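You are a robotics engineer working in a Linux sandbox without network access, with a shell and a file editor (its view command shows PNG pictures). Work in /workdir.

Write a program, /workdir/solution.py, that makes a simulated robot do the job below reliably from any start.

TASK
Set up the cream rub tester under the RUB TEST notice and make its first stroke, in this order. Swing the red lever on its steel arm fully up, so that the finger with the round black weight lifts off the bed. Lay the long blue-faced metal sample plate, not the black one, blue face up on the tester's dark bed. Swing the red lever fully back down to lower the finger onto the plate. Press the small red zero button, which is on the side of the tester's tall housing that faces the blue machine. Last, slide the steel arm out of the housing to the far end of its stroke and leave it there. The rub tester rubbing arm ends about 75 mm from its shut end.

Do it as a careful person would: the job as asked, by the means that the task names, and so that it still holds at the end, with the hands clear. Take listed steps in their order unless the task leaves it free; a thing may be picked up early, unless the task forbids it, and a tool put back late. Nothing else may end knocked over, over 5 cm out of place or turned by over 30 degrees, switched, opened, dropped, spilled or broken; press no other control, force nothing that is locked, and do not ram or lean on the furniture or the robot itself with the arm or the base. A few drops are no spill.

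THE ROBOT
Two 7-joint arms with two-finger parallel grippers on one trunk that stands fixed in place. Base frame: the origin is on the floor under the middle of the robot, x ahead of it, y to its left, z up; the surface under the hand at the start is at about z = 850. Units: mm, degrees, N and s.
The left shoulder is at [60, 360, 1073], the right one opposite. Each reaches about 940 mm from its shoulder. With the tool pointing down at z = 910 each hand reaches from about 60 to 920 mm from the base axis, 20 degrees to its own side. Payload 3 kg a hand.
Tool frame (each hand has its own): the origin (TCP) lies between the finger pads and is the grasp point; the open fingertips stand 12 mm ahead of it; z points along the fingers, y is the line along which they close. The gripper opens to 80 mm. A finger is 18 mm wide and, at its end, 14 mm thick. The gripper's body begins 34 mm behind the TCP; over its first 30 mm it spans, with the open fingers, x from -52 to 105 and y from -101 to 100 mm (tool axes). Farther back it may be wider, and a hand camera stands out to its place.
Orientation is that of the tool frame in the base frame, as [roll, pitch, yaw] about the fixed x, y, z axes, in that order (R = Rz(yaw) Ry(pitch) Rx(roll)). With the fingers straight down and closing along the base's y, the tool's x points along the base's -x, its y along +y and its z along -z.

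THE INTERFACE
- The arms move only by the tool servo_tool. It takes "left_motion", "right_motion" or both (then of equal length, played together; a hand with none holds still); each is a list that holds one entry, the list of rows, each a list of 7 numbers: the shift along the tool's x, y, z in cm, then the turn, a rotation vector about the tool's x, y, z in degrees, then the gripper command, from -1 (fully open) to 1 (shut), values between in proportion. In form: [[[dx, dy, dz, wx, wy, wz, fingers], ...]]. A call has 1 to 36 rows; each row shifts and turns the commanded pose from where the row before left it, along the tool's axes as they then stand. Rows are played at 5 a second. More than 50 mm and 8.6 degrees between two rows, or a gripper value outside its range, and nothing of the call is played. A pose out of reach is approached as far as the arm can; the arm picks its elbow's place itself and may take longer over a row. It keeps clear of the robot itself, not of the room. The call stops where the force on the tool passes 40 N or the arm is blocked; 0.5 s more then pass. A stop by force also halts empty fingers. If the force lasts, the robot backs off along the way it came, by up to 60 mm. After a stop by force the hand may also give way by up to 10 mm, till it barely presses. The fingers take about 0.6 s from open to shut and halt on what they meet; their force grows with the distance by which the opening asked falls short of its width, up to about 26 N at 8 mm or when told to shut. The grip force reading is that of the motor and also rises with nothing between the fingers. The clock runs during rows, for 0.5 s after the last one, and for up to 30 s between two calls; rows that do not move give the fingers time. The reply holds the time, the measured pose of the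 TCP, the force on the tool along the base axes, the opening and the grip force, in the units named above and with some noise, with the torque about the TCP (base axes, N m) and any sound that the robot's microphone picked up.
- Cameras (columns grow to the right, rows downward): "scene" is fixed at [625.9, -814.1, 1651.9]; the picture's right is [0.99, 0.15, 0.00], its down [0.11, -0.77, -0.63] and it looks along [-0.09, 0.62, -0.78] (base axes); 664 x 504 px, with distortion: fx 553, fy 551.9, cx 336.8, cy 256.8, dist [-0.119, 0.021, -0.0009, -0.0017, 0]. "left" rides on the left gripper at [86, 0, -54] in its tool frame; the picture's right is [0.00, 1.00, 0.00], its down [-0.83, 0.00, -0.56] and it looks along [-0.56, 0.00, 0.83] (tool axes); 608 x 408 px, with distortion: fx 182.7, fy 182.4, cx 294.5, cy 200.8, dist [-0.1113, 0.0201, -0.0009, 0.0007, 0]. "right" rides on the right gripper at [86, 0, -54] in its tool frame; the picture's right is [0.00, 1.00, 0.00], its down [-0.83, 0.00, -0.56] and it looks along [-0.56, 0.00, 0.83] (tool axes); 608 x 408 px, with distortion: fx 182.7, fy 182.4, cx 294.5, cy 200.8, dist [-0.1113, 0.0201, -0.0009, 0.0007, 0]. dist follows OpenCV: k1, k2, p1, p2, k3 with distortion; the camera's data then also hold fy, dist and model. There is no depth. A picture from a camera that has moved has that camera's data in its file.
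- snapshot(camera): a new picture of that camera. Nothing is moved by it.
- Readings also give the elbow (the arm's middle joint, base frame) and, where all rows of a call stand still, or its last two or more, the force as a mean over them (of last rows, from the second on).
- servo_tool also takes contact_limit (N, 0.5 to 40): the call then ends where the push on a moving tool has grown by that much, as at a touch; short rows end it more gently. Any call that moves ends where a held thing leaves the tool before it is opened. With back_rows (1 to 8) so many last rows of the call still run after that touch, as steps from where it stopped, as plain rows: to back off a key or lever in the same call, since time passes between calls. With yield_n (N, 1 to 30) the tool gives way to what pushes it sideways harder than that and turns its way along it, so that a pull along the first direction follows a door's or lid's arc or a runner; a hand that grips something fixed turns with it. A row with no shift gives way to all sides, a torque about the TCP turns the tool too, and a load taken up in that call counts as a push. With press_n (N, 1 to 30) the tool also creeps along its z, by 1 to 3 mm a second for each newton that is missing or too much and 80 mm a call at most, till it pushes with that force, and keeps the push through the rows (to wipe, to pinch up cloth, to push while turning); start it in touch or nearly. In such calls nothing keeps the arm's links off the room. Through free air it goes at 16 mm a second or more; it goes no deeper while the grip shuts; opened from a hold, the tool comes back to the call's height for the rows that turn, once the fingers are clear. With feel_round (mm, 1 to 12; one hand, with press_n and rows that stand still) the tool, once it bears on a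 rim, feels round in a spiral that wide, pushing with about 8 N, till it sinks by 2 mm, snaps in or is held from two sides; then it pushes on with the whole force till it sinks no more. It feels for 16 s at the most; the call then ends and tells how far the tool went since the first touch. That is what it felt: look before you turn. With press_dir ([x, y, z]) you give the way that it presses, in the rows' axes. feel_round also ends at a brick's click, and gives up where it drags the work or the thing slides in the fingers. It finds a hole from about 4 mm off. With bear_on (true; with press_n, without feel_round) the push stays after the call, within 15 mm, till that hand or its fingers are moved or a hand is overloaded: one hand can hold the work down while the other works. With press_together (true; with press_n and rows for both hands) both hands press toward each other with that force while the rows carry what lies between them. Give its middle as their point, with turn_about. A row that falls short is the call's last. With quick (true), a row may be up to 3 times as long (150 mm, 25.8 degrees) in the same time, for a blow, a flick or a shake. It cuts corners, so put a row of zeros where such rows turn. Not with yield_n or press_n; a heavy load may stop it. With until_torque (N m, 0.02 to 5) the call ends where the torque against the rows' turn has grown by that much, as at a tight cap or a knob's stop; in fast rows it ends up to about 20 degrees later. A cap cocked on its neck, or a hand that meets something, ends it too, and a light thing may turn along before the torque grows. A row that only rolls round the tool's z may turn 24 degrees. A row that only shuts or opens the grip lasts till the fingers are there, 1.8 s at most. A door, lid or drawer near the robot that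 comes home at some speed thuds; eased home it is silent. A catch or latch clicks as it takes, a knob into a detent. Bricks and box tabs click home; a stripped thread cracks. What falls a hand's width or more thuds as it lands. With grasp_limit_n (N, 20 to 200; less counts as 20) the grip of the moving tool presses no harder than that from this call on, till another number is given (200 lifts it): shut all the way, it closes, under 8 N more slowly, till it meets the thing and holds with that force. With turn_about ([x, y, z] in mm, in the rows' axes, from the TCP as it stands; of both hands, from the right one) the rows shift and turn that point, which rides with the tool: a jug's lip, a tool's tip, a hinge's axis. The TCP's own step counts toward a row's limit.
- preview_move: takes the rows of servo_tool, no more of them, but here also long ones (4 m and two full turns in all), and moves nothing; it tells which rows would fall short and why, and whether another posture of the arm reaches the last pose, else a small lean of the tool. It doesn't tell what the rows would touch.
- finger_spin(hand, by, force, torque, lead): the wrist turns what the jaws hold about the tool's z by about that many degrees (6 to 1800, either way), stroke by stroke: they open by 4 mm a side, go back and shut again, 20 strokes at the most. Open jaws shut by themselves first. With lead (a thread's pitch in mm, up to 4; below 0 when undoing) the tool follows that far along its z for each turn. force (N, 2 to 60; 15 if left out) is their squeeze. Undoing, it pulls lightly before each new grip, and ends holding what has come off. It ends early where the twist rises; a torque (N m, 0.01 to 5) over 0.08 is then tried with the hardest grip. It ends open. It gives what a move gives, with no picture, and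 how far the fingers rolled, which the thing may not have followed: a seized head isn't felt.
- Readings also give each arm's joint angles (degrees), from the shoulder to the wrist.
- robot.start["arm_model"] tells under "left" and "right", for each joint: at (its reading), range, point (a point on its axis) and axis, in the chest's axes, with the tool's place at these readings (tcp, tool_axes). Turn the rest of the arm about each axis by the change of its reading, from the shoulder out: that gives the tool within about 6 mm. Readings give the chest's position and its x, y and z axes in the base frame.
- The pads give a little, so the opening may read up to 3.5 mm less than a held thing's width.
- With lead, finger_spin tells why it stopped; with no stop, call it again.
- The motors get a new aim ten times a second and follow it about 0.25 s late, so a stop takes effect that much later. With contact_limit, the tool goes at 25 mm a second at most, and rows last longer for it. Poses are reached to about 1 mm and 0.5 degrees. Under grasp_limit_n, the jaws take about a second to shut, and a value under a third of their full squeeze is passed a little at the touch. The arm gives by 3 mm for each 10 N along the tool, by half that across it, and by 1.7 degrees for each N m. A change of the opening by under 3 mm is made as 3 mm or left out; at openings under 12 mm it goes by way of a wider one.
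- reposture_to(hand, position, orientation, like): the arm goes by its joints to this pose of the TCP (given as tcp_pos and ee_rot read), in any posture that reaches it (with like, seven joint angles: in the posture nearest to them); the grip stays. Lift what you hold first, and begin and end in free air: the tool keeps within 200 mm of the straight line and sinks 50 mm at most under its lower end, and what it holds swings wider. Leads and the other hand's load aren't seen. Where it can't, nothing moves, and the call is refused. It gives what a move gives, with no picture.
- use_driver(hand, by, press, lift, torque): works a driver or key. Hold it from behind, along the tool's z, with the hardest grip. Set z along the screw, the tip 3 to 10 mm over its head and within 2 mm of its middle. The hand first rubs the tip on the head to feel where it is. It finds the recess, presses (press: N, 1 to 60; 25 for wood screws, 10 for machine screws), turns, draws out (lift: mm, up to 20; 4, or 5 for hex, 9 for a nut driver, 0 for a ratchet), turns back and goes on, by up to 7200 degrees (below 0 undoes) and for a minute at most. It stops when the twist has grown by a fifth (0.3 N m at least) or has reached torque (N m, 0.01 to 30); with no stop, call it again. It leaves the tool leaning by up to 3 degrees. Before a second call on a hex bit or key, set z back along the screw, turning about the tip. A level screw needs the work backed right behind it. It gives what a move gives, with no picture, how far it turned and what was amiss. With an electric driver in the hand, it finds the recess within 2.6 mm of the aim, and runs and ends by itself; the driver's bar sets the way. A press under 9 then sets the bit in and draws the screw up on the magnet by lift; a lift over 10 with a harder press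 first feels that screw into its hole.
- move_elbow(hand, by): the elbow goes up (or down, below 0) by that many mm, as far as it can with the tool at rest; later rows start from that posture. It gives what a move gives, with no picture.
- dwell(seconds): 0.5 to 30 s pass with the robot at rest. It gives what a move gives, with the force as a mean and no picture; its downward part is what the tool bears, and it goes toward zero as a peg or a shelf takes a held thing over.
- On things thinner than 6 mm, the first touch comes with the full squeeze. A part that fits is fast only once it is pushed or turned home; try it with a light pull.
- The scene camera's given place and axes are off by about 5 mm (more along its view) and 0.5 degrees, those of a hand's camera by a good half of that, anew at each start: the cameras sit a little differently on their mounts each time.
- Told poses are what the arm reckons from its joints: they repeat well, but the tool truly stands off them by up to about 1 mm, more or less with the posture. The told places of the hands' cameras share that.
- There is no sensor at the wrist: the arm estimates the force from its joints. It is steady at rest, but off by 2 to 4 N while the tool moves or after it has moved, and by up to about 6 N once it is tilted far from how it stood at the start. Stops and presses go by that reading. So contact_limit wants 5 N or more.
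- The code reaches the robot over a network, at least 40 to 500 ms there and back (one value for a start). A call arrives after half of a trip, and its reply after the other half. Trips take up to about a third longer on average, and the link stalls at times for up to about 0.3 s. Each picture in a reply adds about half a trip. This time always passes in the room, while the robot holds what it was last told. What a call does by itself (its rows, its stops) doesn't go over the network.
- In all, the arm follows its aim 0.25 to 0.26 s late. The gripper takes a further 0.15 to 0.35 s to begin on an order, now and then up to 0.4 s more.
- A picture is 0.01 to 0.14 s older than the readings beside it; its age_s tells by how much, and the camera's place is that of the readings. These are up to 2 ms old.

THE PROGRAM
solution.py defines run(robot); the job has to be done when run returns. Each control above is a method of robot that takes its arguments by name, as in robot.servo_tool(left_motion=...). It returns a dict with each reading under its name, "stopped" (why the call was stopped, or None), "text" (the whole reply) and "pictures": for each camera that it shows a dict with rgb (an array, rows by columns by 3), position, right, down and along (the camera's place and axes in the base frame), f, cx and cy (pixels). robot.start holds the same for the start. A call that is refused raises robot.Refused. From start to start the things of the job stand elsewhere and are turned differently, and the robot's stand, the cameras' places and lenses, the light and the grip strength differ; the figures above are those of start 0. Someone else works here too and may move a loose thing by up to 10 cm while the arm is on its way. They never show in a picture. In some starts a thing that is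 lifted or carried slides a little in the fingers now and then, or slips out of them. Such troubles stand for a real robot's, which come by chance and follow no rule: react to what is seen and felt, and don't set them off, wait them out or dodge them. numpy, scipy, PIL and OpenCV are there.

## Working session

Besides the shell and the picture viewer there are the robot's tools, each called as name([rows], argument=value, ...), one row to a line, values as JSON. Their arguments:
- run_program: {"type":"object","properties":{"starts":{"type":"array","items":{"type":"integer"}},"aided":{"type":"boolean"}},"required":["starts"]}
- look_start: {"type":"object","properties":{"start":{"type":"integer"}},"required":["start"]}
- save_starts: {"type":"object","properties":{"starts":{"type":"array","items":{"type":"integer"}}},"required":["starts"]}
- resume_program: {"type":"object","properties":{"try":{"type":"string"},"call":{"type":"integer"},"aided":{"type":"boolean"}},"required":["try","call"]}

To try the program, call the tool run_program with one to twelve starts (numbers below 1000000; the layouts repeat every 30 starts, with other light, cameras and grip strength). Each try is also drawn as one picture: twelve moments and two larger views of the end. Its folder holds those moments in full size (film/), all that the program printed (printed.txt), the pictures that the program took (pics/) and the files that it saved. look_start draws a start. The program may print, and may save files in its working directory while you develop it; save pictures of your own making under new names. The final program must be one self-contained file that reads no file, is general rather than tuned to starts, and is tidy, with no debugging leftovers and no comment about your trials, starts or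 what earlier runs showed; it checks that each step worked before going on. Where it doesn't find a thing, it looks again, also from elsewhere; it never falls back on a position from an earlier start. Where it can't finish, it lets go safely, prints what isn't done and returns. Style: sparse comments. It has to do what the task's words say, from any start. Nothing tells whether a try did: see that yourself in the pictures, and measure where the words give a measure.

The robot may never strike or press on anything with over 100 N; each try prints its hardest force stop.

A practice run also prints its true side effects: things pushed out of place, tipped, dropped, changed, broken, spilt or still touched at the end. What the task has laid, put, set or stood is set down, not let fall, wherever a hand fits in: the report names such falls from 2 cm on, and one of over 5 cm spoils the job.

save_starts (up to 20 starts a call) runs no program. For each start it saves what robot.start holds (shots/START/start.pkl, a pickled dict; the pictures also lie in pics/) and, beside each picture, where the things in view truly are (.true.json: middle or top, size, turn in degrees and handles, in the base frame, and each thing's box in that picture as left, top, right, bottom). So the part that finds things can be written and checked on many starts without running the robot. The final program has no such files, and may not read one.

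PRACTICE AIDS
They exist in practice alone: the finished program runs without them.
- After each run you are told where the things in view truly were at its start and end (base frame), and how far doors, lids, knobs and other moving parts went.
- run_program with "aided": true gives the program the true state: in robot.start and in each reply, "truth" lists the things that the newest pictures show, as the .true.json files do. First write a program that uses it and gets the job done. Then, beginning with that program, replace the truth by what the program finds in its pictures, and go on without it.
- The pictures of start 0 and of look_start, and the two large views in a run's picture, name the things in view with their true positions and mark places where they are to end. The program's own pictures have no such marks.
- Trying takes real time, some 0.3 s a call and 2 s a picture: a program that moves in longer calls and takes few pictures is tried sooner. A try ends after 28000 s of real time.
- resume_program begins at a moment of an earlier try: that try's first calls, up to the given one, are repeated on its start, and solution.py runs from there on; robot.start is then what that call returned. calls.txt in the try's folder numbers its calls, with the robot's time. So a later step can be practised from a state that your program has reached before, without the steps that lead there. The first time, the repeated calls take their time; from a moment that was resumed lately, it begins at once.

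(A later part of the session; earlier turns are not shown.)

```bash
cd /workdir; cat p3_motion.py
```

```text
def ahead(lean, yaw=0.0):
    return rot('z', yaw) @ rot('y', -lean)


ACROSS = down(-90)
HOOK, HOOK_GAP, HOOK_END = ahead(48, -7) @ down(-68), 70.0, 28.0
PRESS = rot('x', 38) @ ahead(45) @ down(-78)
SLIDE = Pose((-7, -112, 944), rot('x', 15) @ ACROSS)
LEVER_VIEW, BED_VIEW = Pose((-50, -110, 1075), down()), Pose((-30, 10, 1060), ACROSS)
SURVEY = [BED_VIEW, Pose((-40, -140, 1090), down(55)), LEVER_VIEW]
BENCH_VIEWS = [Pose((-130, 60, 1080), down()), Pose((-215, 250, 1060), down(20)), BED_VIEW, Pose((-130, -180, 1080), down())]
OPEN_SPOT = np.array([-165.0, 110.0])
LOW, HIGH = BENCH + PLATE[2] + 15, BED + PLATE[2] + 7
LAID, BESIDE = flat(0, 0, 90, BED + PLATE[2]), flat(-120, 0, 90, LOW)
HOVER, GRASP_GAP = 965.0, 72.0


def on_lever(angle, radius, across=0.0):
    return PIVOT + rot('x', -angle) @ (0, -radius, across)


def hook_pose(angle):
    """The lower finger's pad lies under the lever, its tip just short of the steel arm."""
    pad = np.array([(x, -HOOK_GAP / 2, z) for x in (-9, 9) for z in np.linspace(-8, TIP, 41)]) @ HOOK.T
    x = -12.5 - pad[:, 0].max()
    pad = pad[pad[:, 0] + x > -23]
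    p = on_lever(angle, 58, -5) - pad[np.argmax(pad[:, 2])]
    return Pose((x, p[1], p[2]), HOOK)


def pinch_pose(angle):
    """The fingertips hold the lever's end by its sides; near the top they turn with it, which eases the pull."""
    lean = np.interp(angle, (28, 43, LEVER_UP + 6), (0, 8, -8))
    p = on_lever(min(angle, LEVER_UP), 60) + 0.7 * max(angle - LEVER_UP, 0) * UP
    return Pose(p, rot('x', lean) @ ACROSS).back(6.5)


def push_pose(angle):
    """The far finger's tip stands on the lever, just short of the steel arm."""
    p = on_lever(angle, 55, 6)
    return Pose((-28.5 - OPEN / 2, p[1] + 9, p[2] + TIP), ACROSS)


def button_pose():
    """A corner of the far finger touches the middle of the button."""
    tip = np.array([(x, OPEN / 2 + y, TIP) for x in (-9, 9) for y in (0, 14)]) @ PRESS.T
    return Pose(BUTTON - tip[np.argmax(tip[:, 1])], PRESS)


def grasp_pose(plate, offset):
    """The fingertips reach the plate's underside, offset from its middle toward the hand's camera."""
    return plate @ Pose((offset, 0, TIP - PLATE[2]), down(180))


def drag_pose(spot, R):
    """The shut fingertips stand on a spot."""
    tip = np.array([(x, y, TIP) for x in (-9, 9) for y in (-14, 14)]) @ R.T
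    return Pose(spot - tip[tip[:, 2] < tip[:, 2].min() + 1].mean(axis=0), R)


def hover(pose):
    return pose.back(HOVER - pose.p[2])


class Workplace:
    """Sight and free motion; poses are in the tester's frame."""

    def __init__(self, robot):
        self.robot = robot
        self.arms = [Arm(robot, 'right'), Arm(robot, 'left')]
        self.frame = None
        self.working = None

    def local(self, arm):
        return self.frame.inv() @ arm.pose

    def aim(self, arm):
        return self.frame.inv() @ arm.aim

    def force(self, arm):
        return self.frame.R.T @ arm.read('force')

    def move(self, arm, *goals, **options):
        return arm.move(*(self.frame @ goal for goal in goals), **options)

    def picture(self, camera):
        return self.robot.snapshot(camera=camera)['pictures'][camera]

    def look(self, arm):
        return View(self.picture(arm.side), arm.mount, [(arm.pose, finger_boxes(arm.gap))])

    def room(self, arm, pose, q, gap):
        """Least distance of the hand, its load and the links from the fixed things."""
        centres, radii = arm.chain.spheres(q)
        points = hand_points(gap)
        if arm.load:
            points = np.vstack([points, arm.load(PLATE_POINTS)])
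        links = distance(self.frame.inv()(centres), FIXED) - radii
        return min(links.min(), distance(pose(points), FIXED).min(), pose(HAND_BODY)[:, 2].min() - BENCH - 10)

    def posture(self, arm, goal):
        """Joints with which the arm reaches a pose, or None."""
        return arm.follow(arm.pose, arm.twist, arm.joints, self.frame @ goal)

    def twist(self, arm, *poses):
        return np.ptp([swing_and_twist(self.frame @ pose, arm.middle)[1] for pose in poses])

    def room_at(self, arm, goal, gap=GRASP_GAP):
        q = self.posture(arm, goal)
        return -np.inf if q is None else self.room(arm, goal, q, gap)

    def other(self, arm):
        return self.arms[arm is self.arms[0]]

    def best_route(self, arm, routes, enough):
        """The first route with enough room, else the roomiest, and its room."""
        gap = arm.gap if arm.load else arm.opening
        others, sizes = self.other(arm).chain.spheres(self.other(arm).joints, with_hand=True)
        best, chosen = -np.inf, None
        for route in routes:
            q, rooms = arm.joints, []
            for pose in arm.path(arm.pose, arm.twist, [self.frame @ goal for goal in route], 25, 10):
                q, miss = arm.chain.inverse(pose, q)
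                centres, radii = arm.chain.spheres(q, with_hand=True)
                between = (cdist(centres, others) - radii[:, None] - sizes).min()
                rooms.append(min(between, self.room(arm, self.frame.inv() @ pose, q, gap)) if miss < 5 else -miss)
            if min(rooms) > best + 2:
                best, chosen = min(rooms), route
            if best > min(enough, rooms[-1] - 2) > 0:
                break
        log('route', arm.side, np.round(chosen[-1].p), len(chosen), 'room', round(best))
        return chosen, best

    def reach(self, arm, goal):
        """Takes the empty hand to a pose by a route that keeps clear; False if it did not get there."""
        start = self.local(arm)
        height = max(start.p[2], goal.p[2], 1090)
        above = [start.at_height(height), goal.at_height(height)]
        routes = [[goal], [*above, goal]]
        for x in (-170, -260):
            near, far, high_near, high_far = [pose + (min(0, x - pose.p[0]), 0, 0) for pose in (start, goal, *above)]
            routes += [[high_near, goal], [near, goal], [near, far, goal], [high_near, high_far, goal]]
            routes += [[above[0], high_near, high_far, above[1], goal], [near, high_near, high_far, far, goal]]
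        route, room = self.best_route(arm, routes, 25)
        if room < min(0, self.room(arm, start, arm.joints, arm.gap)) - 3:
            return False
        return self.move(arm, *route, mm=35 if room > 12 else 15) and self.settle(arm, goal)

    def travel(self, arm, goal, opening=OPEN):
        arm.opening = opening
        if not self.reach(arm, goal):
            self.unwind(arm, 0)
            if not self.reach(arm, goal):
                raise Unfinished(f'the {arm.side} arm found no free way')

    def settle(self, arm, goal):
        """Corrects what a free move left over."""
        for _ in range(3):
            shift, turn = self.local(arm).apart(goal)
            if (shift < 1.5 and turn < 1) or shift > 15:
                break
            log('settle', round(shift, 1), round(turn, 1), arm.joints.round(), arm.reply['stopped'])
            arm.aim = arm.pose
            self.move(arm, goal, mm=20)
        shift, turn = self.local(arm).apart(goal)
        return shift < 4 and turn < 3

    def park(self, arm):
        shoulder = arm.chain.points[0]
        for angle, radius in ((30 if arm.sign > 0 else 5, 310), (-20, 340), (-45, 420)):
            goal = self.frame.inv() @ Pose(shoulder + rot('z', arm.sign * angle) @ (radius, 0, 130), down())
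            if self.room_at(arm, goal) > 50 and self.reach(arm, goal):
                return True
        return False

    def unwind(self, arm, limit=50):
        """Wide turns of the tool wind the shoulder up; this undoes it, in free air."""
        log('wound', arm.side, arm.joints.round(), arm.easy_joints().round())
        if np.abs(arm.joints - arm.easy_joints()).max() > limit and self.park(arm):
            arm.reposture(arm.easy_joints())
            log(' unwound', arm.joints.round(), self.local(arm).p, arm.reply['stopped'])

    def take_over(self, arm):
        """Parks the other arm before this one works."""
        if arm is not self.working:
            self.park(self.other(arm))
            self.working = arm
        return arm

    def arm_for(self, *goals):
        """An arm that reaches all the poses, the one at work if it can; else None."""
        for arm in sorted(self.arms, key=lambda arm: arm is not self.working):
            if any(self.posture(arm, goal) is None for goal in goals):
                self.unwind(arm, 10)
            if all(self.posture(arm, goal) is not None for goal in goals):
                return self.take_over(arm)
        return None
```

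```bash
cd /workdir; cat p4_job.py; cat dev.py
```

```text
def seated(plate):
    return abs(plate.p[0]) < 6 and abs(plate.p[1]) < 3.5 and abs(wrap(plate.yaw - 90, 180)) < 3 and plate.tilt < 3


class Job(Workplace):
    def __init__(self, robot):
        super().__init__(robot)
        self.main = None

    def find_tester(self):
        pictures = self.robot.start['pictures'].values()
        for turn in (30, -60, 30, None):
            score, frame = match(TESTER_COLOURS, [View(p) for p in pictures], (500, 0, 0), 900, 7, range(-180, 180, 4))
            log('tester', round(score, 2), frame.p, frame.yaw)
            if score > 1.4:
                self.frame = frame
                for arm in self.arms:
                    arm.face(frame.p)
                return self.measure_tester()
            for arm in self.arms if turn else ():
                home = arm.chain.points[0] + (330, 0, 150)
                arm.move(Pose((arm.aim.p + home) / 2, rot('z', turn) @ arm.aim.R), contact_limit=12)
            pictures = [self.picture(camera) for camera in ('scene', 'left', 'right')]
        raise Unfinished('the tester was not found')

    def measure_tester(self):
        """Fits the tester's place, and the hand camera's mount, to views from three sides."""
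        arm = self.main = self.arm_for(grasp_pose(LAID, 38), hook_pose(0), SLIDE)
        if arm is None:
            raise Unfinished('neither arm reaches the tester')
        for shift in ((0, 0, 0), (-25, 15, 20)):
            views = []
            for pose in SURVEY:
                self.travel(arm, pose + shift)
                views.append(self.look(arm))
            frame = match(TESTER_COLOURS, views, self.frame.p, 40, 2.5, self.frame.yaw + np.arange(-7, 8))[1]
            frame, mount, share = fit_edges(
                views, TESTER_EDGES, frame, (10, 10, 0, 0, 0, 3), (6, 4, 2.5), [(frame, TESTER_SHADES)], calibrate=True)
            log('survey', round(share, 2), frame.p, frame.yaw, mount.p, np.degrees(rotvec(mount.R)))
            if share > 0.65:
                self.frame, arm.mount = frame, mount
                return
        raise Unfinished('the tester could not be measured')

    def read_lever(self, travel=0.0):
        """The lever's angle and the steel arm's travel."""
        arm = self.take_over(self.main)
        for shift in ((0, 0, 0), (-30, 20, 0), (-30, -20, -15)):
            self.travel(arm, LEVER_VIEW + shift + (0, travel, 0))
            state = find_lever(self.look(arm), self.frame)
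            if state is not None:
                return state[0], max(state[1], 0.0)
        raise Unfinished('the lever was not seen')

    def swing(self, arm, pose_at, angle, end, beyond, step):
        """Leads the lever to an angle, and by up to so many degrees beyond it till its stop is felt.

        The arm gives under the load, and a sideways push would slide the steel arm, so the hand
        takes its place along the arc from its measured height."""
        way = np.sign(end - angle)
        angles = np.sort(np.linspace(angle, end + way * beyond, 40))
        heights = np.array([pose_at(a).p[2] for a in angles])
        stalls = 0
        for _ in range(24):
            height = self.local(arm).p[2]
            near = beyond > 0 and way * (end - angle) < step + 2
            rise = way * (2.5 if near else step)
            on_arc = pose_at(np.interp(height + rise, heights, angles))
            free = self.move(arm, on_arc.at_height(self.aim(arm).p[2] + rise), mm=2.5)
            angle = np.interp(self.local(arm).p[2], heights, angles)
            stalled = way * (end - angle) < 3 and (self.local(arm).p[2] - height) / rise < 0.35
            stalls = stalls + 1 if stalled else 0
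            log(' swing', round(angle, 1), stalls, self.local(arm).p, self.force(arm), round(arm.gap, 1), TRUTH(arm))
            if not free or stalls == 2 or way * (angle - end) > beyond - 0.5 or np.linalg.norm(self.force(arm)) > 33:
                break

    def hook_lever(self, arm, angle, travel):
        """Lifts the lever from below till it stands free of the steel arm."""
        under = hook_pose(angle) + (0, travel, -6)
        self.travel(arm, under + (-55, 0, 45), HOOK_GAP)
        self.move(arm, under + (-25, 0, 0))
        if self.settle(arm, under + (-25, 0, 0)) and self.move(arm, under, mm=6, contact_limit=8):
            self.swing(arm, lambda a: hook_pose(a) + (0, travel, 0), angle, HOOK_END, 0, 5)
        free = self.local(arm) + (0, -2, -6)
        self.move(arm, free, free + (-45, 0, 0), mm=8)

    def pinch_lever(self, arm, angle, travel):
        """Takes the raised lever by its sides and draws it up to its stop."""
        hold = pinch_pose(angle) + (0, travel, 0)
        self.travel(arm, hold.at_height(1040), 34)
        self.move(arm, hold + (0, 0, 22))
        if self.settle(arm, hold + (0, 0, 22)) and self.move(arm, hold, mm=5, contact_limit=8):
            arm.grip(0)
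            if 8 < arm.gap < 18:
                shift = (self.local(arm).p - hold.p) * (1, 0, 1) + (0, travel, 0)
                self.swing(arm, lambda a: pinch_pose(a) + shift, min(angle, LEVER_UP - 1), LEVER_UP, 14, 4)
                self.move(arm, self.local(arm))
            arm.grip(34)
        self.move(arm, self.local(arm).at_height(1050))

    def raise_lever(self):
        angle, travel = self.read_lever()
        for _ in range(6):
            hooked = angle < HOOK_END - 4.5
            (self.hook_lever if hooked else self.pinch_lever)(self.main, angle, travel)
            angle, travel = self.read_lever()
            if not hooked and angle > LEVER_UP - 3:
                return
        raise Unfinished('the lever did not come fully up')

    def lower_lever(self):
        arm = self.main
        angle, travel = self.read_lever()
        for _ in range(3):
            over = push_pose(angle) + (0, travel + 2, 7)
            self.travel(arm, over.at_height(1050))
            self.move(arm, over, mm=15)
            if self.settle(arm, over):
                self.swing(arm, lambda a: push_pose(a) + (0, travel - 1, 0), max(angle, 5), 0, 7, 7)
            off = self.local(arm) + (0, -1, 5)
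            self.move(arm, off, off.at_height(1050))
            angle, travel = self.read_lever()
            if angle < 3:
                return
        raise Unfinished('the lever did not come fully down')

    def sight_plate(self, view, centre=(-60, 80), reach=480):
        return find_plate(view, self.frame, centre, reach)

    def seek_plate(self):
        """Looks for the blue plate with the hand's and the room's cameras, then from other places."""
        plate = self.sight_plate(self.look(self.working)) or self.sight_plate(View(self.picture('scene')))
        for pose in BENCH_VIEWS:
            if plate is None and self.arm_for(pose):
                self.travel(self.working, pose)
                plate = self.sight_plate(self.look(self.working))
        if plate is None:
            raise Unfinished('the blue plate was not found')
        return plate

    def choose_grasp(self, plate):
        """The roomiest grasp with which the plate can go under the finger, or None."""
        arm, options = self.main, []
        for turn, (rank, offset) in product((0, 180), enumerate((38, 48))):
            grasp = grasp_pose(plate @ flat(0, 0, turn), offset)
            lowest = grasp + (0, 0, 12 if over_bed(plate) else 0)
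            room = min(self.room_at(arm, lowest), self.room_at(arm, hover(grasp)))
            if room > 9:
                twist = self.twist(arm, grasp, grasp_pose(LAID, offset))
                elbow = arm.chain.forward(self.posture(arm, lowest))[1][3]
                options.append((min(room, 22) - 4 * rank - twist / 40 + elbow[2] / 15, grasp))
        return max(options, key=lambda option: option[0])[1] if options else None

    def choose_drag(self, plate):
        """An arm and a pose to drag the plate with; near a wall the hand stands off the middle and leans away."""
        ways = np.array([rot('z', angle)[:, 0] for angle in range(0, 360, 15)])
        away = ways[np.argmax(distance(plate.p + 30 * ways + 90 * UP, FIXED))]
        outer = plate(np.clip(60 * away @ plate.R, (-45, -14, 0), (45, 14, 0)))
        options = []
        for spot, lean in ((plate.p, 0), (outer, 0), (outer, 14), (outer, 28)):
            leaning = Rotation.from_rotvec(np.radians(lean) * np.cross(UP, away)).as_matrix()
            for arm, yaw in product(self.arms, range(-180, 180, 15)):
                press = drag_pose(spot, leaning @ down(yaw))
                above = self.room_at(arm, hover(press))
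                if above > 3:
                    room = min(above, self.room_at(arm, press, 0), 20)
                    options.append((room - 5 * (arm is not self.main) - abs(yaw) / 40, room, arm, press))
            if any(option[1] > 12 for option in options):
                break
        if not options:
            raise Unfinished('no hand gets near the blue plate')
        return max(options, key=lambda option: option[0])[2:]

    def touch_down(self, arm, pose, margin):
        """Lowers the hand till it touches; how far above the pose that was."""
        self.move(arm, pose + margin * UP, mm=15)
        self.settle(arm, pose + margin * UP)
        self.move(arm, pose + -5 * UP, mm=2, contact_limit=6)
        log('touch', self.local(arm).p - pose.p, self.force(arm))
        return self.local(arm).p[2] - pose.p[2]

    def drag_plate(self, arm, plate, press):
        """Draws the plate over the bench into the open."""
        if self.room_at(arm, press, 0) < -3:
            raise Unfinished('no hand gets at the blue plate')
        arm.grip(0)
        if self.touch_down(arm, press, 22) > -4:
            start = self.local(arm)
            arm.load = start.inv() @ plate
            ends = [start + (*(share * (OPEN_SPOT - plate.p[:2])), 0) for share in (1, 0.6, 0.3)]
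            end = next((end for end in ends if self.posture(arm, end) is not None), ends[-1])
            routes = [[end]] + [[Pose((x, *start.p[1:]), start.R), end] for x in (end.p[0], -200)]
            routes += [[start + (0, y, 0), end + (0, y, 0)] for y in (-15, 15)]
            self.move(arm, *self.best_route(arm, routes, 8)[0], mm=8, press_n=8, press_dir=(-UP @ start.R).tolist())
            log('dragged', self.local(arm).p, self.force(arm))
        arm.load, arm.aim = None, arm.pose
        self.move(arm, hover(self.local(arm)), mm=15)
        arm.grip(OPEN)

    def holds_plate(self, arm):
        return abs(arm.gap - PLATE[1]) < 4

    def check_load(self, arm):
        """Measures the plate's pose in the fingers; False if it is gone or has slid too far."""
        if not self.holds_plate(arm):
            log('load gone', arm.gap)
            return False
        pose, _, share = fit_edges(
            [self.look(arm)], PLATE_EDGES, arm.pose @ arm.load, (8, 1, 3, 2, 5, 1), (22, 10, 4, 2.5), [])
        arm.load = arm.pose.inv() @ pose
        log('load', round(share, 2), arm.load.p, np.degrees(rotvec(arm.load.R @ down(180))), round(arm.gap, 1))
        return share > 0.6 and arm.load.p[0] < -24 and arm.load.tilt > 172

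    def pick_plate(self, arm, plate, grasp):
        if self.touch_down(arm, grasp, 11) > 3.5:
            return False
        self.move(arm, self.local(arm) + 0.7 * UP)
        arm.grip(0)
        if not self.holds_plate(arm):
            return False
        arm.load = self.local(arm).inv() @ Pose(plate.p, grasp.R @ down(180))
        self.move(arm, self.aim(arm) + ((HIGH if over_bed(plate) else LOW) - plate.p[2]) * UP, mm=6)
        return self.check_load(arm)

    def carry_plate(self, arm):
        """Carries the plate just above the bench to the bed's side; False if it did not get there."""
        start = self.aim(arm) @ arm.load
        routes = []
        for x, y in (OPEN_SPOT, (-185, 40), (-210, 190)):
            turn = [flat(x, y, plate.yaw, LOW) for plate in (start, BESIDE)]
            routes += [[*turn, BESIDE], [flat(min(x, -200), start.p[1], start.yaw, LOW), *turn, BESIDE]]
        routes = [[plate @ arm.load.inv() for plate in route] for route in [[BESIDE]] + routes]
        route, room = self.best_route(arm, routes, 14)
        return room > 0 and self.move(arm, *route, mm=20, degrees=6) and self.check_load(arm)

    def put_plate(self, arm):
        """Slips the plate in from the side, under the raised finger, and lowers it between the stops."""
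        def bring(plate, **options):
            return self.move(arm, plate @ arm.load.inv(), **options)

        if not over_bed(self.local(arm) @ arm.load):
            if not (self.carry_plate(arm) and bring(BESIDE.at_height(HIGH), mm=10)):
                return
        if bring(LAID.at_height(HIGH), mm=5, contact_limit=8):
            if self.check_load(arm):
                bring(LAID.at_height(HIGH))
                bring(LAID + -4 * UP, mm=2, contact_limit=6)
                log('put', (self.local(arm) @ arm.load).p, self.force(arm))
                arm.load = None
        elif self.holds_plate(arm):
            bring(BESIDE.at_height(HIGH), mm=10)

    def let_go(self, arm):
        """Sets down whatever the hand holds and lifts the open hand."""
        if arm.load and self.holds_plate(arm):
            self.move(arm, self.local(arm).at_height(BENCH + TIP - 4), mm=3, contact_limit=6)
        arm.load = None
        arm.grip(max(GRASP_GAP, arm.opening))
        here = self.local(arm)
        self.move(arm, here.at_height(max(here.p[2], HOVER)), mm=15)

    def advance_plate(self, plate):
        """Takes the plate a stage nearer its place; returns where it was last seen from close by, or None."""
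        leans = plate.tilt > 3
        grasp = None if leans else self.choose_grasp(plate)
        arm, pose = (self.main, grasp) if grasp else self.choose_drag(plate)
        log('grasp' if grasp else 'drag', arm.side, pose.p, round(pose.yaw), 'lean', round(180 - pose.tilt))
        self.travel(self.take_over(arm), hover(pose), GRASP_GAP)
        seen = self.sight_plate(self.look(arm), plate.p[:2], 130)
        if seen is None or seated(seen):
            return seen
        turn = wrap(seen.yaw - plate.yaw, 180)
        if np.linalg.norm(seen.p - plate.p) > 6 or abs(turn) > 3 or (seen.tilt > 3) != leans:
            return seen
        pose = Pose(seen.p, rot('z', turn)) @ (pose + -plate.p)
        if grasp:
            if self.pick_plate(arm, seen, pose):
                self.put_plate(arm)
            self.let_go(arm)
            self.travel(arm, BED_VIEW)
        else:
            self.drag_plate(arm, seen, pose)
        seen = self.sight_plate(self.look(arm))
        self.unwind(arm)
        return seen

    def lay_plate(self):
        plate = None
        for _ in range(20):
            plate = self.advance_plate(plate or self.seek_plate())
            if plate and seated(plate):
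                return
        raise Unfinished('the plate could not be laid on the bed')

    def press_button(self):
        touch = button_pose()
        before = touch + (0, -15, 0)
        arm = self.arm_for(touch, touch + (-30, -45, 60))
        if arm is None:
            raise Unfinished('neither arm reaches the zero button')
        self.travel(arm, touch + (-30, -45, 60))
        for shift in ((0, 0, 0), (0, 0, 3), (0, 0, -3)):
            self.move(arm, before + shift, mm=15)
            self.settle(arm, before + shift)
            pressed = False
            for depth in np.arange(2, 18, 2.5):
                home = pressed
                free = self.move(arm, touch + shift + (0, depth, 0), mm=4)
                log(' press', depth, self.local(arm).p - touch.p, self.force(arm), arm.reply.get('heard'), TRUTH(arm))
                pressed = pressed or 'click' in str(arm.reply.get('heard'))
                if home or not free or -self.force(arm)[1] > 31:
                    break
            self.move(arm, before, mm=8)
            if pressed:
                break
        self.move(arm, touch + (-30, -45, 60))
        if not pressed:
            raise Unfinished('the zero button did not click')

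    def make_stroke(self):
        arm = self.main
        angle, travel = self.read_lever()
        for _ in range(3):
            hold = SLIDE + (0, travel, 0)
            over = hold.back(30)
            self.travel(arm, hold.back(60).at_height(1050), 60)
            self.move(arm, over, mm=20)
            if self.settle(arm, over) and self.move(arm, hold, mm=5, contact_limit=8):
                arm.grip(0)
                log('slide grip', arm.gap, self.force(arm))
                if abs(arm.gap - 34) < 6:
                    self.move(arm, SLIDE + (0, STROKE, 0), mm=5, contact_limit=25)
                    log('slid', self.local(arm).p, self.force(arm), arm.reply['stopped'], TRUTH(arm))
                arm.grip(60)
            off = self.local(arm).back(60)
            self.move(arm, off, off.at_height(1060), mm=20)
            angle, travel = self.read_lever(STROKE / 2)
            if abs(travel - STROKE) < 4:
                break
        else:
            raise Unfinished('the steel arm did not reach the end of its stroke')
        if angle > 4:
            raise Unfinished('the lever did not stay down')


def run(robot):
    job = Job(robot)
    steps = [
        ('find the tester', job.find_tester),
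        ('swing the lever up', job.raise_lever),
        ('lay the blue plate on the bed', job.lay_plate),
        ('swing the lever down', job.lower_lever),
        ('press the zero button', job.press_button),
        ('slide the steel arm out', job.make_stroke),
    ]
    for index, (_, step) in enumerate(steps):
        log('==', _, job.arms[0].reply['time_s'], job.arms[1].reply['time_s'])
        try:
            step()
        except (Unfinished, robot.Refused) as reason:
            print(f'Stopped: {reason}. Not done:', '; '.join(name for name, _ in steps[index:]))
            if job.working:
                job.let_go(job.working)
            return
    job.park(job.working)
    print('Done.')


import pickle as _pickle
_LOG = open('log.txt', 'w')
np.set_printoptions(suppress=True, precision=1, linewidth=200)
def log(*a): print(*a, file=_LOG, flush=True)
def TRUTH(arm):
    return [t.get('now') for t in arm.reply.get('truth', []) if any(k in t['name'] for k in ('tester lift lever', 'rubbing', 'tester zero'))]
_look, _count = Workplace.look, [0]
def _saving_look(self, arm):
    r = self.robot.snapshot(camera=arm.side)
    _count[0] += 1
    _pickle.dump({'pic': r['pictures'][arm.side], 'tool': (arm.pose.p, arm.pose.R), 'frame': (self.frame.p, self.frame.R), 'gap': arm.gap, 'truth': r.get('truth'),
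                  'mount': (arm.mount.p, arm.mount.R), 'load': arm.load and (arm.load.p, arm.load.R)}, open(f'look{_count[0]:02d}.pkl', 'wb'))
    tr = [(self.frame.inv()(t['centre']), round(wrap(t['yaw'] - self.frame.yaw, 180), 1), t['tilt']) if 'plate' in t['name'] else t['now'] for t in r.get('truth') or [] if any(k in t['name'] for k in ('tester lift lever', 'rubbing', 'sample plate')) and not ('plate' in t['name'] and self.frame.inv()(t['centre'])[1] < -75)]
    log('look', _count[0], round(arm.reply['time_s']), self.local(arm).p, tr)
    return View(r['pictures'][arm.side], arm.mount, [(arm.pose, finger_boxes(arm.gap))])
Workplace.look = _saving_look
_play, _moves = Arm.play, []
def _saving_play(self, poses, **options):
    q0, a0 = self.joints, self.aim
    ok = _play(self, poses, **options)
    if len(poses) > 4 and a0.apart(poses[-1])[0] > 25:
        _moves.append((self.side, q0, [(p.p, p.R) for p in poses], self.joints, ok))
        _pickle.dump((_moves, {k: v for k, v in self.robot.start.items() if k != 'pictures'}), open('moves.pkl', 'wb'))
    return ok
Arm.play = _saving_play
```

```bash
cd /workdir; cat p2_vision.py; cat t16.py; cat x1.py; cat lg.sh; cat sm.py; cat ed.py; ls runs | tail -5
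```

```text
def small_move(values):
    return Pose(values[:3], Rotation.from_rotvec(np.radians(values[3:6])).as_matrix())


def flat(x, y, yaw, z=0.0):
    return Pose((x, y, z), rot('z', yaw))


def patch(xs, ys, z, step=12.0):
    axes = [np.linspace(a, b, int((b - a) / step) + 1) for a, b in (xs, ys)]
    return np.array(np.meshgrid(*axes, [z])).reshape(3, -1).T


def ramp(values, low, high):
    return np.clip((values - low) / (high - low), 0, 1)


class View:
    """A picture, its colour maps and its camera; mount corrects the camera's told place."""

    def __init__(self, picture, mount=STILL, shades=()):
        self.shades = list(shades)
        axes = np.array([picture[name] for name in ('right', 'down', 'along')], float).T
        self.told = Pose(picture['position'], Rotation.from_matrix(axes).as_matrix())
        self.pose = self.told @ mount
        self.lens = np.array([[picture['f'], 0, picture['cx']], [0, picture.get('fy', picture['f']), picture['cy']], [0, 0, 1]])
        self.dist = np.array(picture.get('dist', np.zeros(5)), float)
        rgb = np.asarray(picture['rgb'], np.float32)
        r, g, b = np.moveaxis(np.log(cv2.GaussianBlur(rgb, (0, 0), 0.8) + 6), 2, 0)
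        red, blue = r - g - np.median(r - g), b - g - np.median(b - g)
        light, warm = rgb.mean(axis=2), rgb[..., :2].mean(axis=2)
        self.maps = {
            'warm': warm,
            'hot': cv2.GaussianBlur(rgb[..., 0] - rgb[..., 1], (0, 0), 0.6),
            'cold': cv2.GaussianBlur(2.5 * (rgb[..., 2] - warm), (0, 0), 0.9),
            'beige': ramp(-blue, 0.035, 0.08) * ramp(-blue, 0.36, 0.26) * ramp(red, 0.24, 0.16) * ramp(light, 50, 80),
            'dark': ramp(light / np.median(light), 0.85, 0.6) * ramp(np.abs(blue), 0.25, 0.15),
            'red': ramp(red + np.minimum(blue, 0), 0.25, 0.55),
            'blue': ramp(blue, 0.14, 0.32) * ramp(blue + 1.2 * red, -0.05, 0.05),
        }

    def pixels(self, points):
        x, y, z = np.moveaxis(self.pose.inv()(points), -1, 0)
        ahead = z > 0.35 * np.hypot(x, y)
        x, y = x / np.where(ahead, z, 1e9), y / np.where(ahead, z, 1e9)
        k1, k2, p1, p2, k3 = self.dist
        r = x * x + y * y
        radial = 1 + r * (k1 + r * (k2 + r * k3))
        u = x * radial + 2 * p1 * x * y + p2 * (r + 2 * x * x)
        v = y * radial + 2 * p2 * x * y + p1 * (r + 2 * y * y)
        return np.where(ahead[..., None], np.stack([u, v], -1) * self.lens.diagonal()[:2] + self.lens[:2, 2], -99)

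    def sample(self, name, points, outside=0.0):
        u, v = np.moveaxis(self.pixels(points), -1, 0)
        return map_coordinates(self.maps[name], [v, u], order=1, cval=outside)


def hidden(eye, points, boxes):
    """Which points the boxes hide from the eye."""
    way = eye - points[:, None]
    way = np.where(np.abs(way) < 1e-6, 1e-6, way)
    a, b = (boxes[:, 0] - points[:, None]) / way, (boxes[:, 1] - points[:, None]) / way
    enter, leave = np.minimum(a, b).max(axis=2), np.maximum(a, b).min(axis=2)
    return np.any((enter < leave) & (leave > 0) & (enter < 1), axis=1)


TESTER_COLOURS = [
    ('beige', 1.0, np.vstack([patch((-52, -40), (-180, 90), BED, 10), patch((40, 52), (-180, 90), BED, 10)])),
    ('beige', -0.6, patch((-28, 28), (-20, 72), BED)),
    ('dark', 0.4, patch((-28, 28), (-20, 72), BED)),
    ('beige', 0.7, np.vstack([patch((-32, -22), (-298, -212), 1010, 10), patch((20, 30), (-298, -212), 1010, 10)])),
    ('beige', -1.0, np.vstack([patch((-110, -85), (-180, 120), BENCH, 24), patch((-60, 60), (120, 150), BENCH, 24)])),
    ('red', 0.8, patch((-21, -15), (-158, -98), 938, 6)),
    ('dark', 0.4, patch((-14, 14), (-74, -46), 984, 9)),
    ('dark', 0.3, patch((-118, -70), (-259, -251), 908, 8)),
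]


def match(colours, views, centre, reach, step, yaws):
    """The level pose round a centre at which a thing's colours fit the views best, and its score."""
    size = max(np.linalg.norm(points[:, :2], axis=1).max() for _, _, points in colours)
    margin, count = int(size / step) + 2, int(2 * reach / step) + 1
    ticks = (np.arange(count + 2 * margin) - margin) * step - reach
    x, y = np.meshgrid(centre[0] + ticks, centre[1] + ticks, indexing='ij')
    layers = []
    for colour, weight, points in colours:
        plane = np.dstack([x, y, np.full_like(x, centre[2] + points[0, 2])])
        layer = sum(view.sample(colour, plane) for view in views) * weight / len(points) / len(views)
        layers.append(cv2.GaussianBlur(layer.astype(np.float32), (0, 0), 0.7))
    best = -np.inf, None
    for yaw in yaws:
        score = np.zeros((count, count), np.float32)
        for layer, (_, _, points) in zip(layers, colours):
            for i, j, _ in np.round(flat(0, 0, yaw)(points) / step).astype(int) + margin:
                score += layer[i:i + count, j:j + count]
        i, j = np.unravel_index(score.argmax(), score.shape)
        if score[i, j] > best[0]:
            best = float(score[i, j]), flat(x[i + margin, 0], y[0, j + margin], yaw, centre[2])
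    return best


def outline(xs, ys, z, rise, step):
    """Points on a rectangle's sides, their outward normals and the sign of the step in light going out."""
    sides = [(patch((x, x), (ys[0] + 4, ys[1] - 4), z, step), (n, 0, 0)) for x, n in zip(xs, (-1, 1))]
    sides += [(patch((xs[0] + 4, xs[1] - 4), (y, y), z, step / 2), (0, n, 0)) for y, n in zip(ys, (-1, 1))]
    return np.vstack([np.c_[points, np.tile((*normal, rise), (len(points), 1))] for points, normal in sides])


TESTER_EDGES = 'warm', np.vstack([outline((-35, 35), (-100, 79.3), BED, 1, 7), outline((-12.4, 11.6), (-283.7, -224.2), 1011.8, -1, 5)])
TESTER_SHADES = np.array([
    [(-40, -310, 881), (40, -200, 1005)],
    [(-26, -200, 924), (12, -46, 946)],
    [(-26, -165, 930), (-10, -93, 990)],
    [(-28, -88, 944), (28, -32, 1008)],
    [(-8, -68, 881), (8, -52, 944)],
], float)


def finger_boxes(gap):
    boxes = np.array([[(-11, -1, -12), (11, 16, TIP + 1)], [(-12, 2, -36), (12, 30, -12)]]) + (0, gap / 2, 0)
    return np.vstack([boxes, np.sort(boxes * (1, -1, 1), axis=1), [[(-24, -103, -105), (24, 103, -33)]]])


def find_edges(view, pose, edges, reach, shades):
    """Where the picture shows the edges: their rows, sight lines in the camera's frame and mm per pixel."""
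    colour, edges = edges
    points, normals = pose(edges[:, :3]), edges[:, 3:6] @ pose.R.T
    scale = 1 / np.maximum(np.linalg.norm(view.pixels(points + normals) - view.pixels(points), axis=1), 1e-3)
    steps = np.arange(-reach - 3, reach + 3.01, 0.2)
    lines = points[:, None] + (scale[:, None] * steps)[..., None] * normals[:, None]
    profile = np.nan_to_num(view.sample(colour, lines, np.nan), nan=1e6)
    slope = 5 * edges[:, 6:] * gaussian_filter1d(profile, 4, axis=1, order=1)[:, 15:-15]
    peak = np.argmax(slope * (1 - 0.4 * (steps[15:-15] / reach) ** 2), axis=1)
    rows = np.arange(len(edges))
    good = (slope[rows, peak] > 5) & (profile.max(axis=1) < 1e3) & (peak > 0) & (peak < slope.shape[1] - 1) & (scale < 4)
    visible = np.ones(len(edges), bool)
    for frame, boxes in shades + view.shades:
        visible &= ~hidden(frame.inv()(view.pose.p), frame.inv()(points), boxes)
    good &= visible
    return edges[good], view.pose.inv()(lines[rows, peak + 15][good]), scale[good], visible.sum()


def fit_edges(views, edges, pose, freedom, reaches, shades, calibrate=False):
    """Moves a thing, within its freedom (mm, degrees), till its edges lie on those in the views.

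    Returns the pose, the cameras' mount and the share of the visible edge that was matched."""
    loose = 1.0 if calibrate else 0.0
    spread = np.r_[freedom, 0.6, loose * np.repeat([3, 0.3] + [0.5, 0.08] * len(views), 3)]
    free, x = spread > 0, np.zeros(np.count_nonzero(spread))
    cameras = [view.told if calibrate else view.pose for view in views]

    def unpack(x):
        values = np.zeros(len(spread))
        values[free] = x * spread[free]
        mount, *errors = [small_move(v) for v in values[7:].reshape(-1, 6)]
        return pose @ small_move(values), values[6], mount, [c @ mount @ e for c, e in zip(cameras, errors)]

    def misses(x):
        thing, bias, _, places = unpack(x)
        parts = []
        for camera, (rows, sights, scale, _) in zip(places, found):
            camera = thing.inv() @ camera
            way = sights @ camera.R.T
            hit = camera.p + way * ((rows[:, 2] - camera.p[2]) / way[:, 2])[:, None]
            parts.append(np.sum((hit - rows[:, :3]) * rows[:, 3:6], axis=1) / scale - bias * rows[:, 6])
        return np.concatenate(parts)

    for reach in reaches:
        thing, _, mount, places = unpack(x)
        for view, camera in zip(views, places):
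            view.pose = camera
        found = [find_edges(view, thing, edges, reach, shades) for view in views]
        soft = reach / 5
        x = least_squares(lambda x: np.r_[np.arctan(misses(x) / soft) * soft / 0.5, x], x, max_nfev=30).x
    thing, bias, mount, _ = unpack(x)
    return thing, mount, np.sum(np.abs(misses(x)) < 1) / max(sum(f[3] for f in found), 30)


PLATE_COLOURS = [
    ('blue', 1.0, patch((-70, 70), (-18, 18), 0, 9)),
    ('blue', -0.7, np.vstack([patch((-76, 76), (y, y), 0, 8) for y in (-31, 31)])),
    ('blue', -0.5, np.vstack([patch((x, x), (-20, 20), 0, 8) for x in (-84, 84)])),
]
PLATE_EDGES = 'cold', outline((-74.6, 74.6), (-23.9, 23.9), 0, -1, 6)
PLATE_POINTS = shell((-80, -27.5, -7), (80, 27.5, 0), 10.0)
LEVER_RIMS = np.array([rot('y', turn) @ (6.5, y, 0) for y in (-65, 5) for turn in range(0, 360, 20)])


def over_bed(plate):
    return abs(plate.p[0]) < 58 and abs(plate.p[1]) < 98


def find_plate(view, frame, centre, reach):
    """The pose of the plate's blue face in the tester's frame, level or leaning, or None."""
    tries = [match(PLATE_COLOURS, [view], frame((*centre, z + PLATE[2])), reach, 4, range(0, 180, 3))
             for z in (BENCH, (BENCH + BED) / 2, BED)]
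    score, pose = max(tries, key=lambda found: found[0])
    if score < 0.5:
        return None
    shades = [(frame, TESTER_SHADES)]
    pose, _, share = fit_edges([view], PLATE_EDGES, pose, (10, 10, 10, 10, 6, 3), (12, 8, 4, 2.5), shades)
    plate, eye = frame.inv() @ pose, frame.inv()(view.pose.p)
    log('plate', round(score, 2), round(share, 2), plate.p, round(plate.yaw, 1), 'tilt', round(plate.tilt, 1))
    if share < 0.8 or not BENCH - 25 < plate.p[2] < BED + 30:
        return None
    if plate.tilt > 5 and distance(plate(PLATE_POINTS), TESTER).min() < 15:
        return plate
    height = (BED if over_bed(plate) else BENCH) + PLATE[2]
    x, y, _ = eye + (plate.p - eye) * (height - eye[2]) / (plate.p[2] - eye[2])
    pose, _, share = fit_edges([view], PLATE_EDGES, frame @ flat(x, y, plate.yaw, height), (6, 6, 1, 0, 0, 3), (5, 2.5), shades)
    log(' level', round(share, 2), (frame.inv() @ pose).p, round((frame.inv() @ pose).yaw, 1))
    return (frame.inv() @ pose).at_height(height) if share > 0.7 else None


def find_lever(view, frame):
    """The lever's angle and the steel arm's travel, from the red outline; None if it is not in sight."""
    low, fine = np.array([-190.0, 905.0]), 2
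    y, z = np.meshgrid(low[0] + np.arange(210 * fine) / fine, low[1] + np.arange(115 * fine) / fine)
    plane = frame(np.dstack([np.full_like(y, PIVOT[0]), y, z]))
    red, hot = view.sample('red', plane) > 0.5, view.sample('hot', plane)
    if red.sum() < 300 * fine ** 2:
        return None
    red = ramp(hot / np.percentile(hot[red], 75), 0.4, 0.7)
    eye = frame.inv()(view.pose.p)

    def overlap(state):
        angle, travel, rise = state
        way = Pose(PIVOT + (0, travel, rise), rot('x', -angle))(LEVER_RIMS) - eye
        hit = eye[1:] + way[:, 1:] * (PIVOT[0] - eye[0]) / way[:, :1]
        hull = cv2.convexHull(np.round((hit - low) * fine * 16).astype(np.int32))
        inside = cv2.fillConvexPoly(np.zeros(red.shape, np.uint8), hull, 1, shift=4) > 0
        return 2 * red[inside].sum() / (inside.sum() + red.sum()) - 2e-4 * rise ** 2

    state = max(((angle, travel, 0.0) for angle in range(0, 55, 5) for travel in range(0, 90, 5)), key=overlap)
    for step in (2, 2, 1, 1, 0.5, 0.5, 0.25):
        state = max(state + step * np.array(list(product((0, -1, 1), repeat=3))), key=overlap)
    log('lever', round(overlap(state), 2), state)
    return state[:2] if overlap(state) > 0.7 else None
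from t9 import *
def clamp_pose(angle,lead,lean=48,yaw=-7,r=55,deep=0):
    z=ahead(lean,yaw)@-UP;y=np.cross(z,rot('x',-angle-lead)@(0,1,0));y/=np.linalg.norm(y)
    return Pose(on_lever(angle,r),np.c_[np.cross(y,z),y,z]).back(-deep)
B=np.delete(TESTER,[5,6],0);ARM=np.array([[(-10,-200,926),(10,-48,944)]],float)
if __name__=='__main__':
    print(clamp_pose(28,0).R.round(2),HOOK.round(2))
    for lean,yaw in ((48,-7),(48,-15),(48,0),(40,-7),(40,-15),(55,-7),(55,-15)):
        o=[]
        for a,l in ((24,0),(24,15),(35,15),(50,0),(50,10),(50,20),(50,30)):
            p=clamp_pose(a,l,lean,yaw);d=[distance(p(HAND_BODY),B[i:i+1]).min() for i in range(len(B))]
            f=distance(p(hand_points(13+l*.4)[len(HAND_BODY):]),ARM).min()
            o.append(f'{a}+{l}: {min(d):.0f}({np.argmin(d)}) f{f:.0f}')
        print(lean,yaw,*o,sep=' | ')
def run(robot):
    j=Job(robot);j.find_tester();j.raise_lever();arm=j.main
    for name,back,r in (('shallow',6.5,60),('tcp',0,60),('deep',-5,60),('tcp r55',0,55)):
        angle,travel=j.read_lever()
        hold=Pose(on_lever(50,r)+(0,travel,0),ACROSS).back(back)
        j.travel(arm,hold.at_height(1040),34);j.move(arm,hold+(0,0,22));j.settle(arm,hold+(0,0,22));j.move(arm,hold,mm=5,contact_limit=8)
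        arm.grip(0);out=[]
        for k in range(12):
            ok=j.move(arm,j.aim(arm)+(0,0,2.5),mm=2.5);F=j.force(arm)
            out.append(f'{j.local(arm).p[2]-hold.p[2]:.1f}:{-F[2]:.0f}')
            if not ok or np.linalg.norm(F)>35 or arm.gap<5:break
        print(name,arm.read('gripper_force'),*out)
        j.move(arm,j.local(arm));arm.grip(34);j.move(arm,j.local(arm).at_height(1050))
#!/bin/sh
# lg.sh start [grep pattern]
d=$(ls -d /workdir/runs/*start$1 | tail -1)
sed 's/np.float64//g; s/array//g; s/, /,/g; s/  */ /g; s/(\[/[/g; s/\])/]/g' $d/log.txt | grep -E "${2:-.}" | cut -c1-${3:-170}
import sys,glob,re
for d in sorted(glob.glob(f'/workdir/runs/{sys.argv[1]}_start*'),key=lambda d:int(d.split('start')[1])):
    L=open(d+'/log.txt').read().replace('np.float64','').splitlines()
    g=lambda p:[l for l in L if re.match(p,l)]
    num=lambda l:[float(x) for x in re.findall(r'-?\d+\.?\d*',l)]
    rooms=[num(l)[-1] for l in g('route')]
    F=[max(abs(x) for x in num(l)[5:8]) for l in g(' swing')]
    stops=[l for l in g('  stop') if 'as much as was asked' not in l]
    print(d.split('_')[1],'T',num(g('tester')[0])[0],'S',[num(l)[0] for l in g('survey')],'lev',[round(num(l)[1]) for l in g('lever')],'Fmax',max(F or [0]),'drag',len(g('drag ')),'touch',[num(l)[2] for l in g('touch')],'loads',len(g('load [01]')),'gone',len(g('load gone')),'put',[num(l)[:3] for l in g('put')],'room',min(rooms[1:] or [99]),'press',len(g(' press')),'soft',len(g('  stop'))-len(g('touch'))-len(g('put')),'hard',len(stops),'looks',len(g('look')))
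def sub(f,a,b):
    s=open(f).read();assert s.count(a)==1,(f,a,s.count(a));open(f,'w').write(s.replace(a,b))
def between(f,a,b,new):
    s=open(f).read();i=s.index(a);k=s.index(b,i);open(f,'w').write(s[:i]+new+s[k:])
016_start48
016_start49
016_start50
016_start59
017_start38
```

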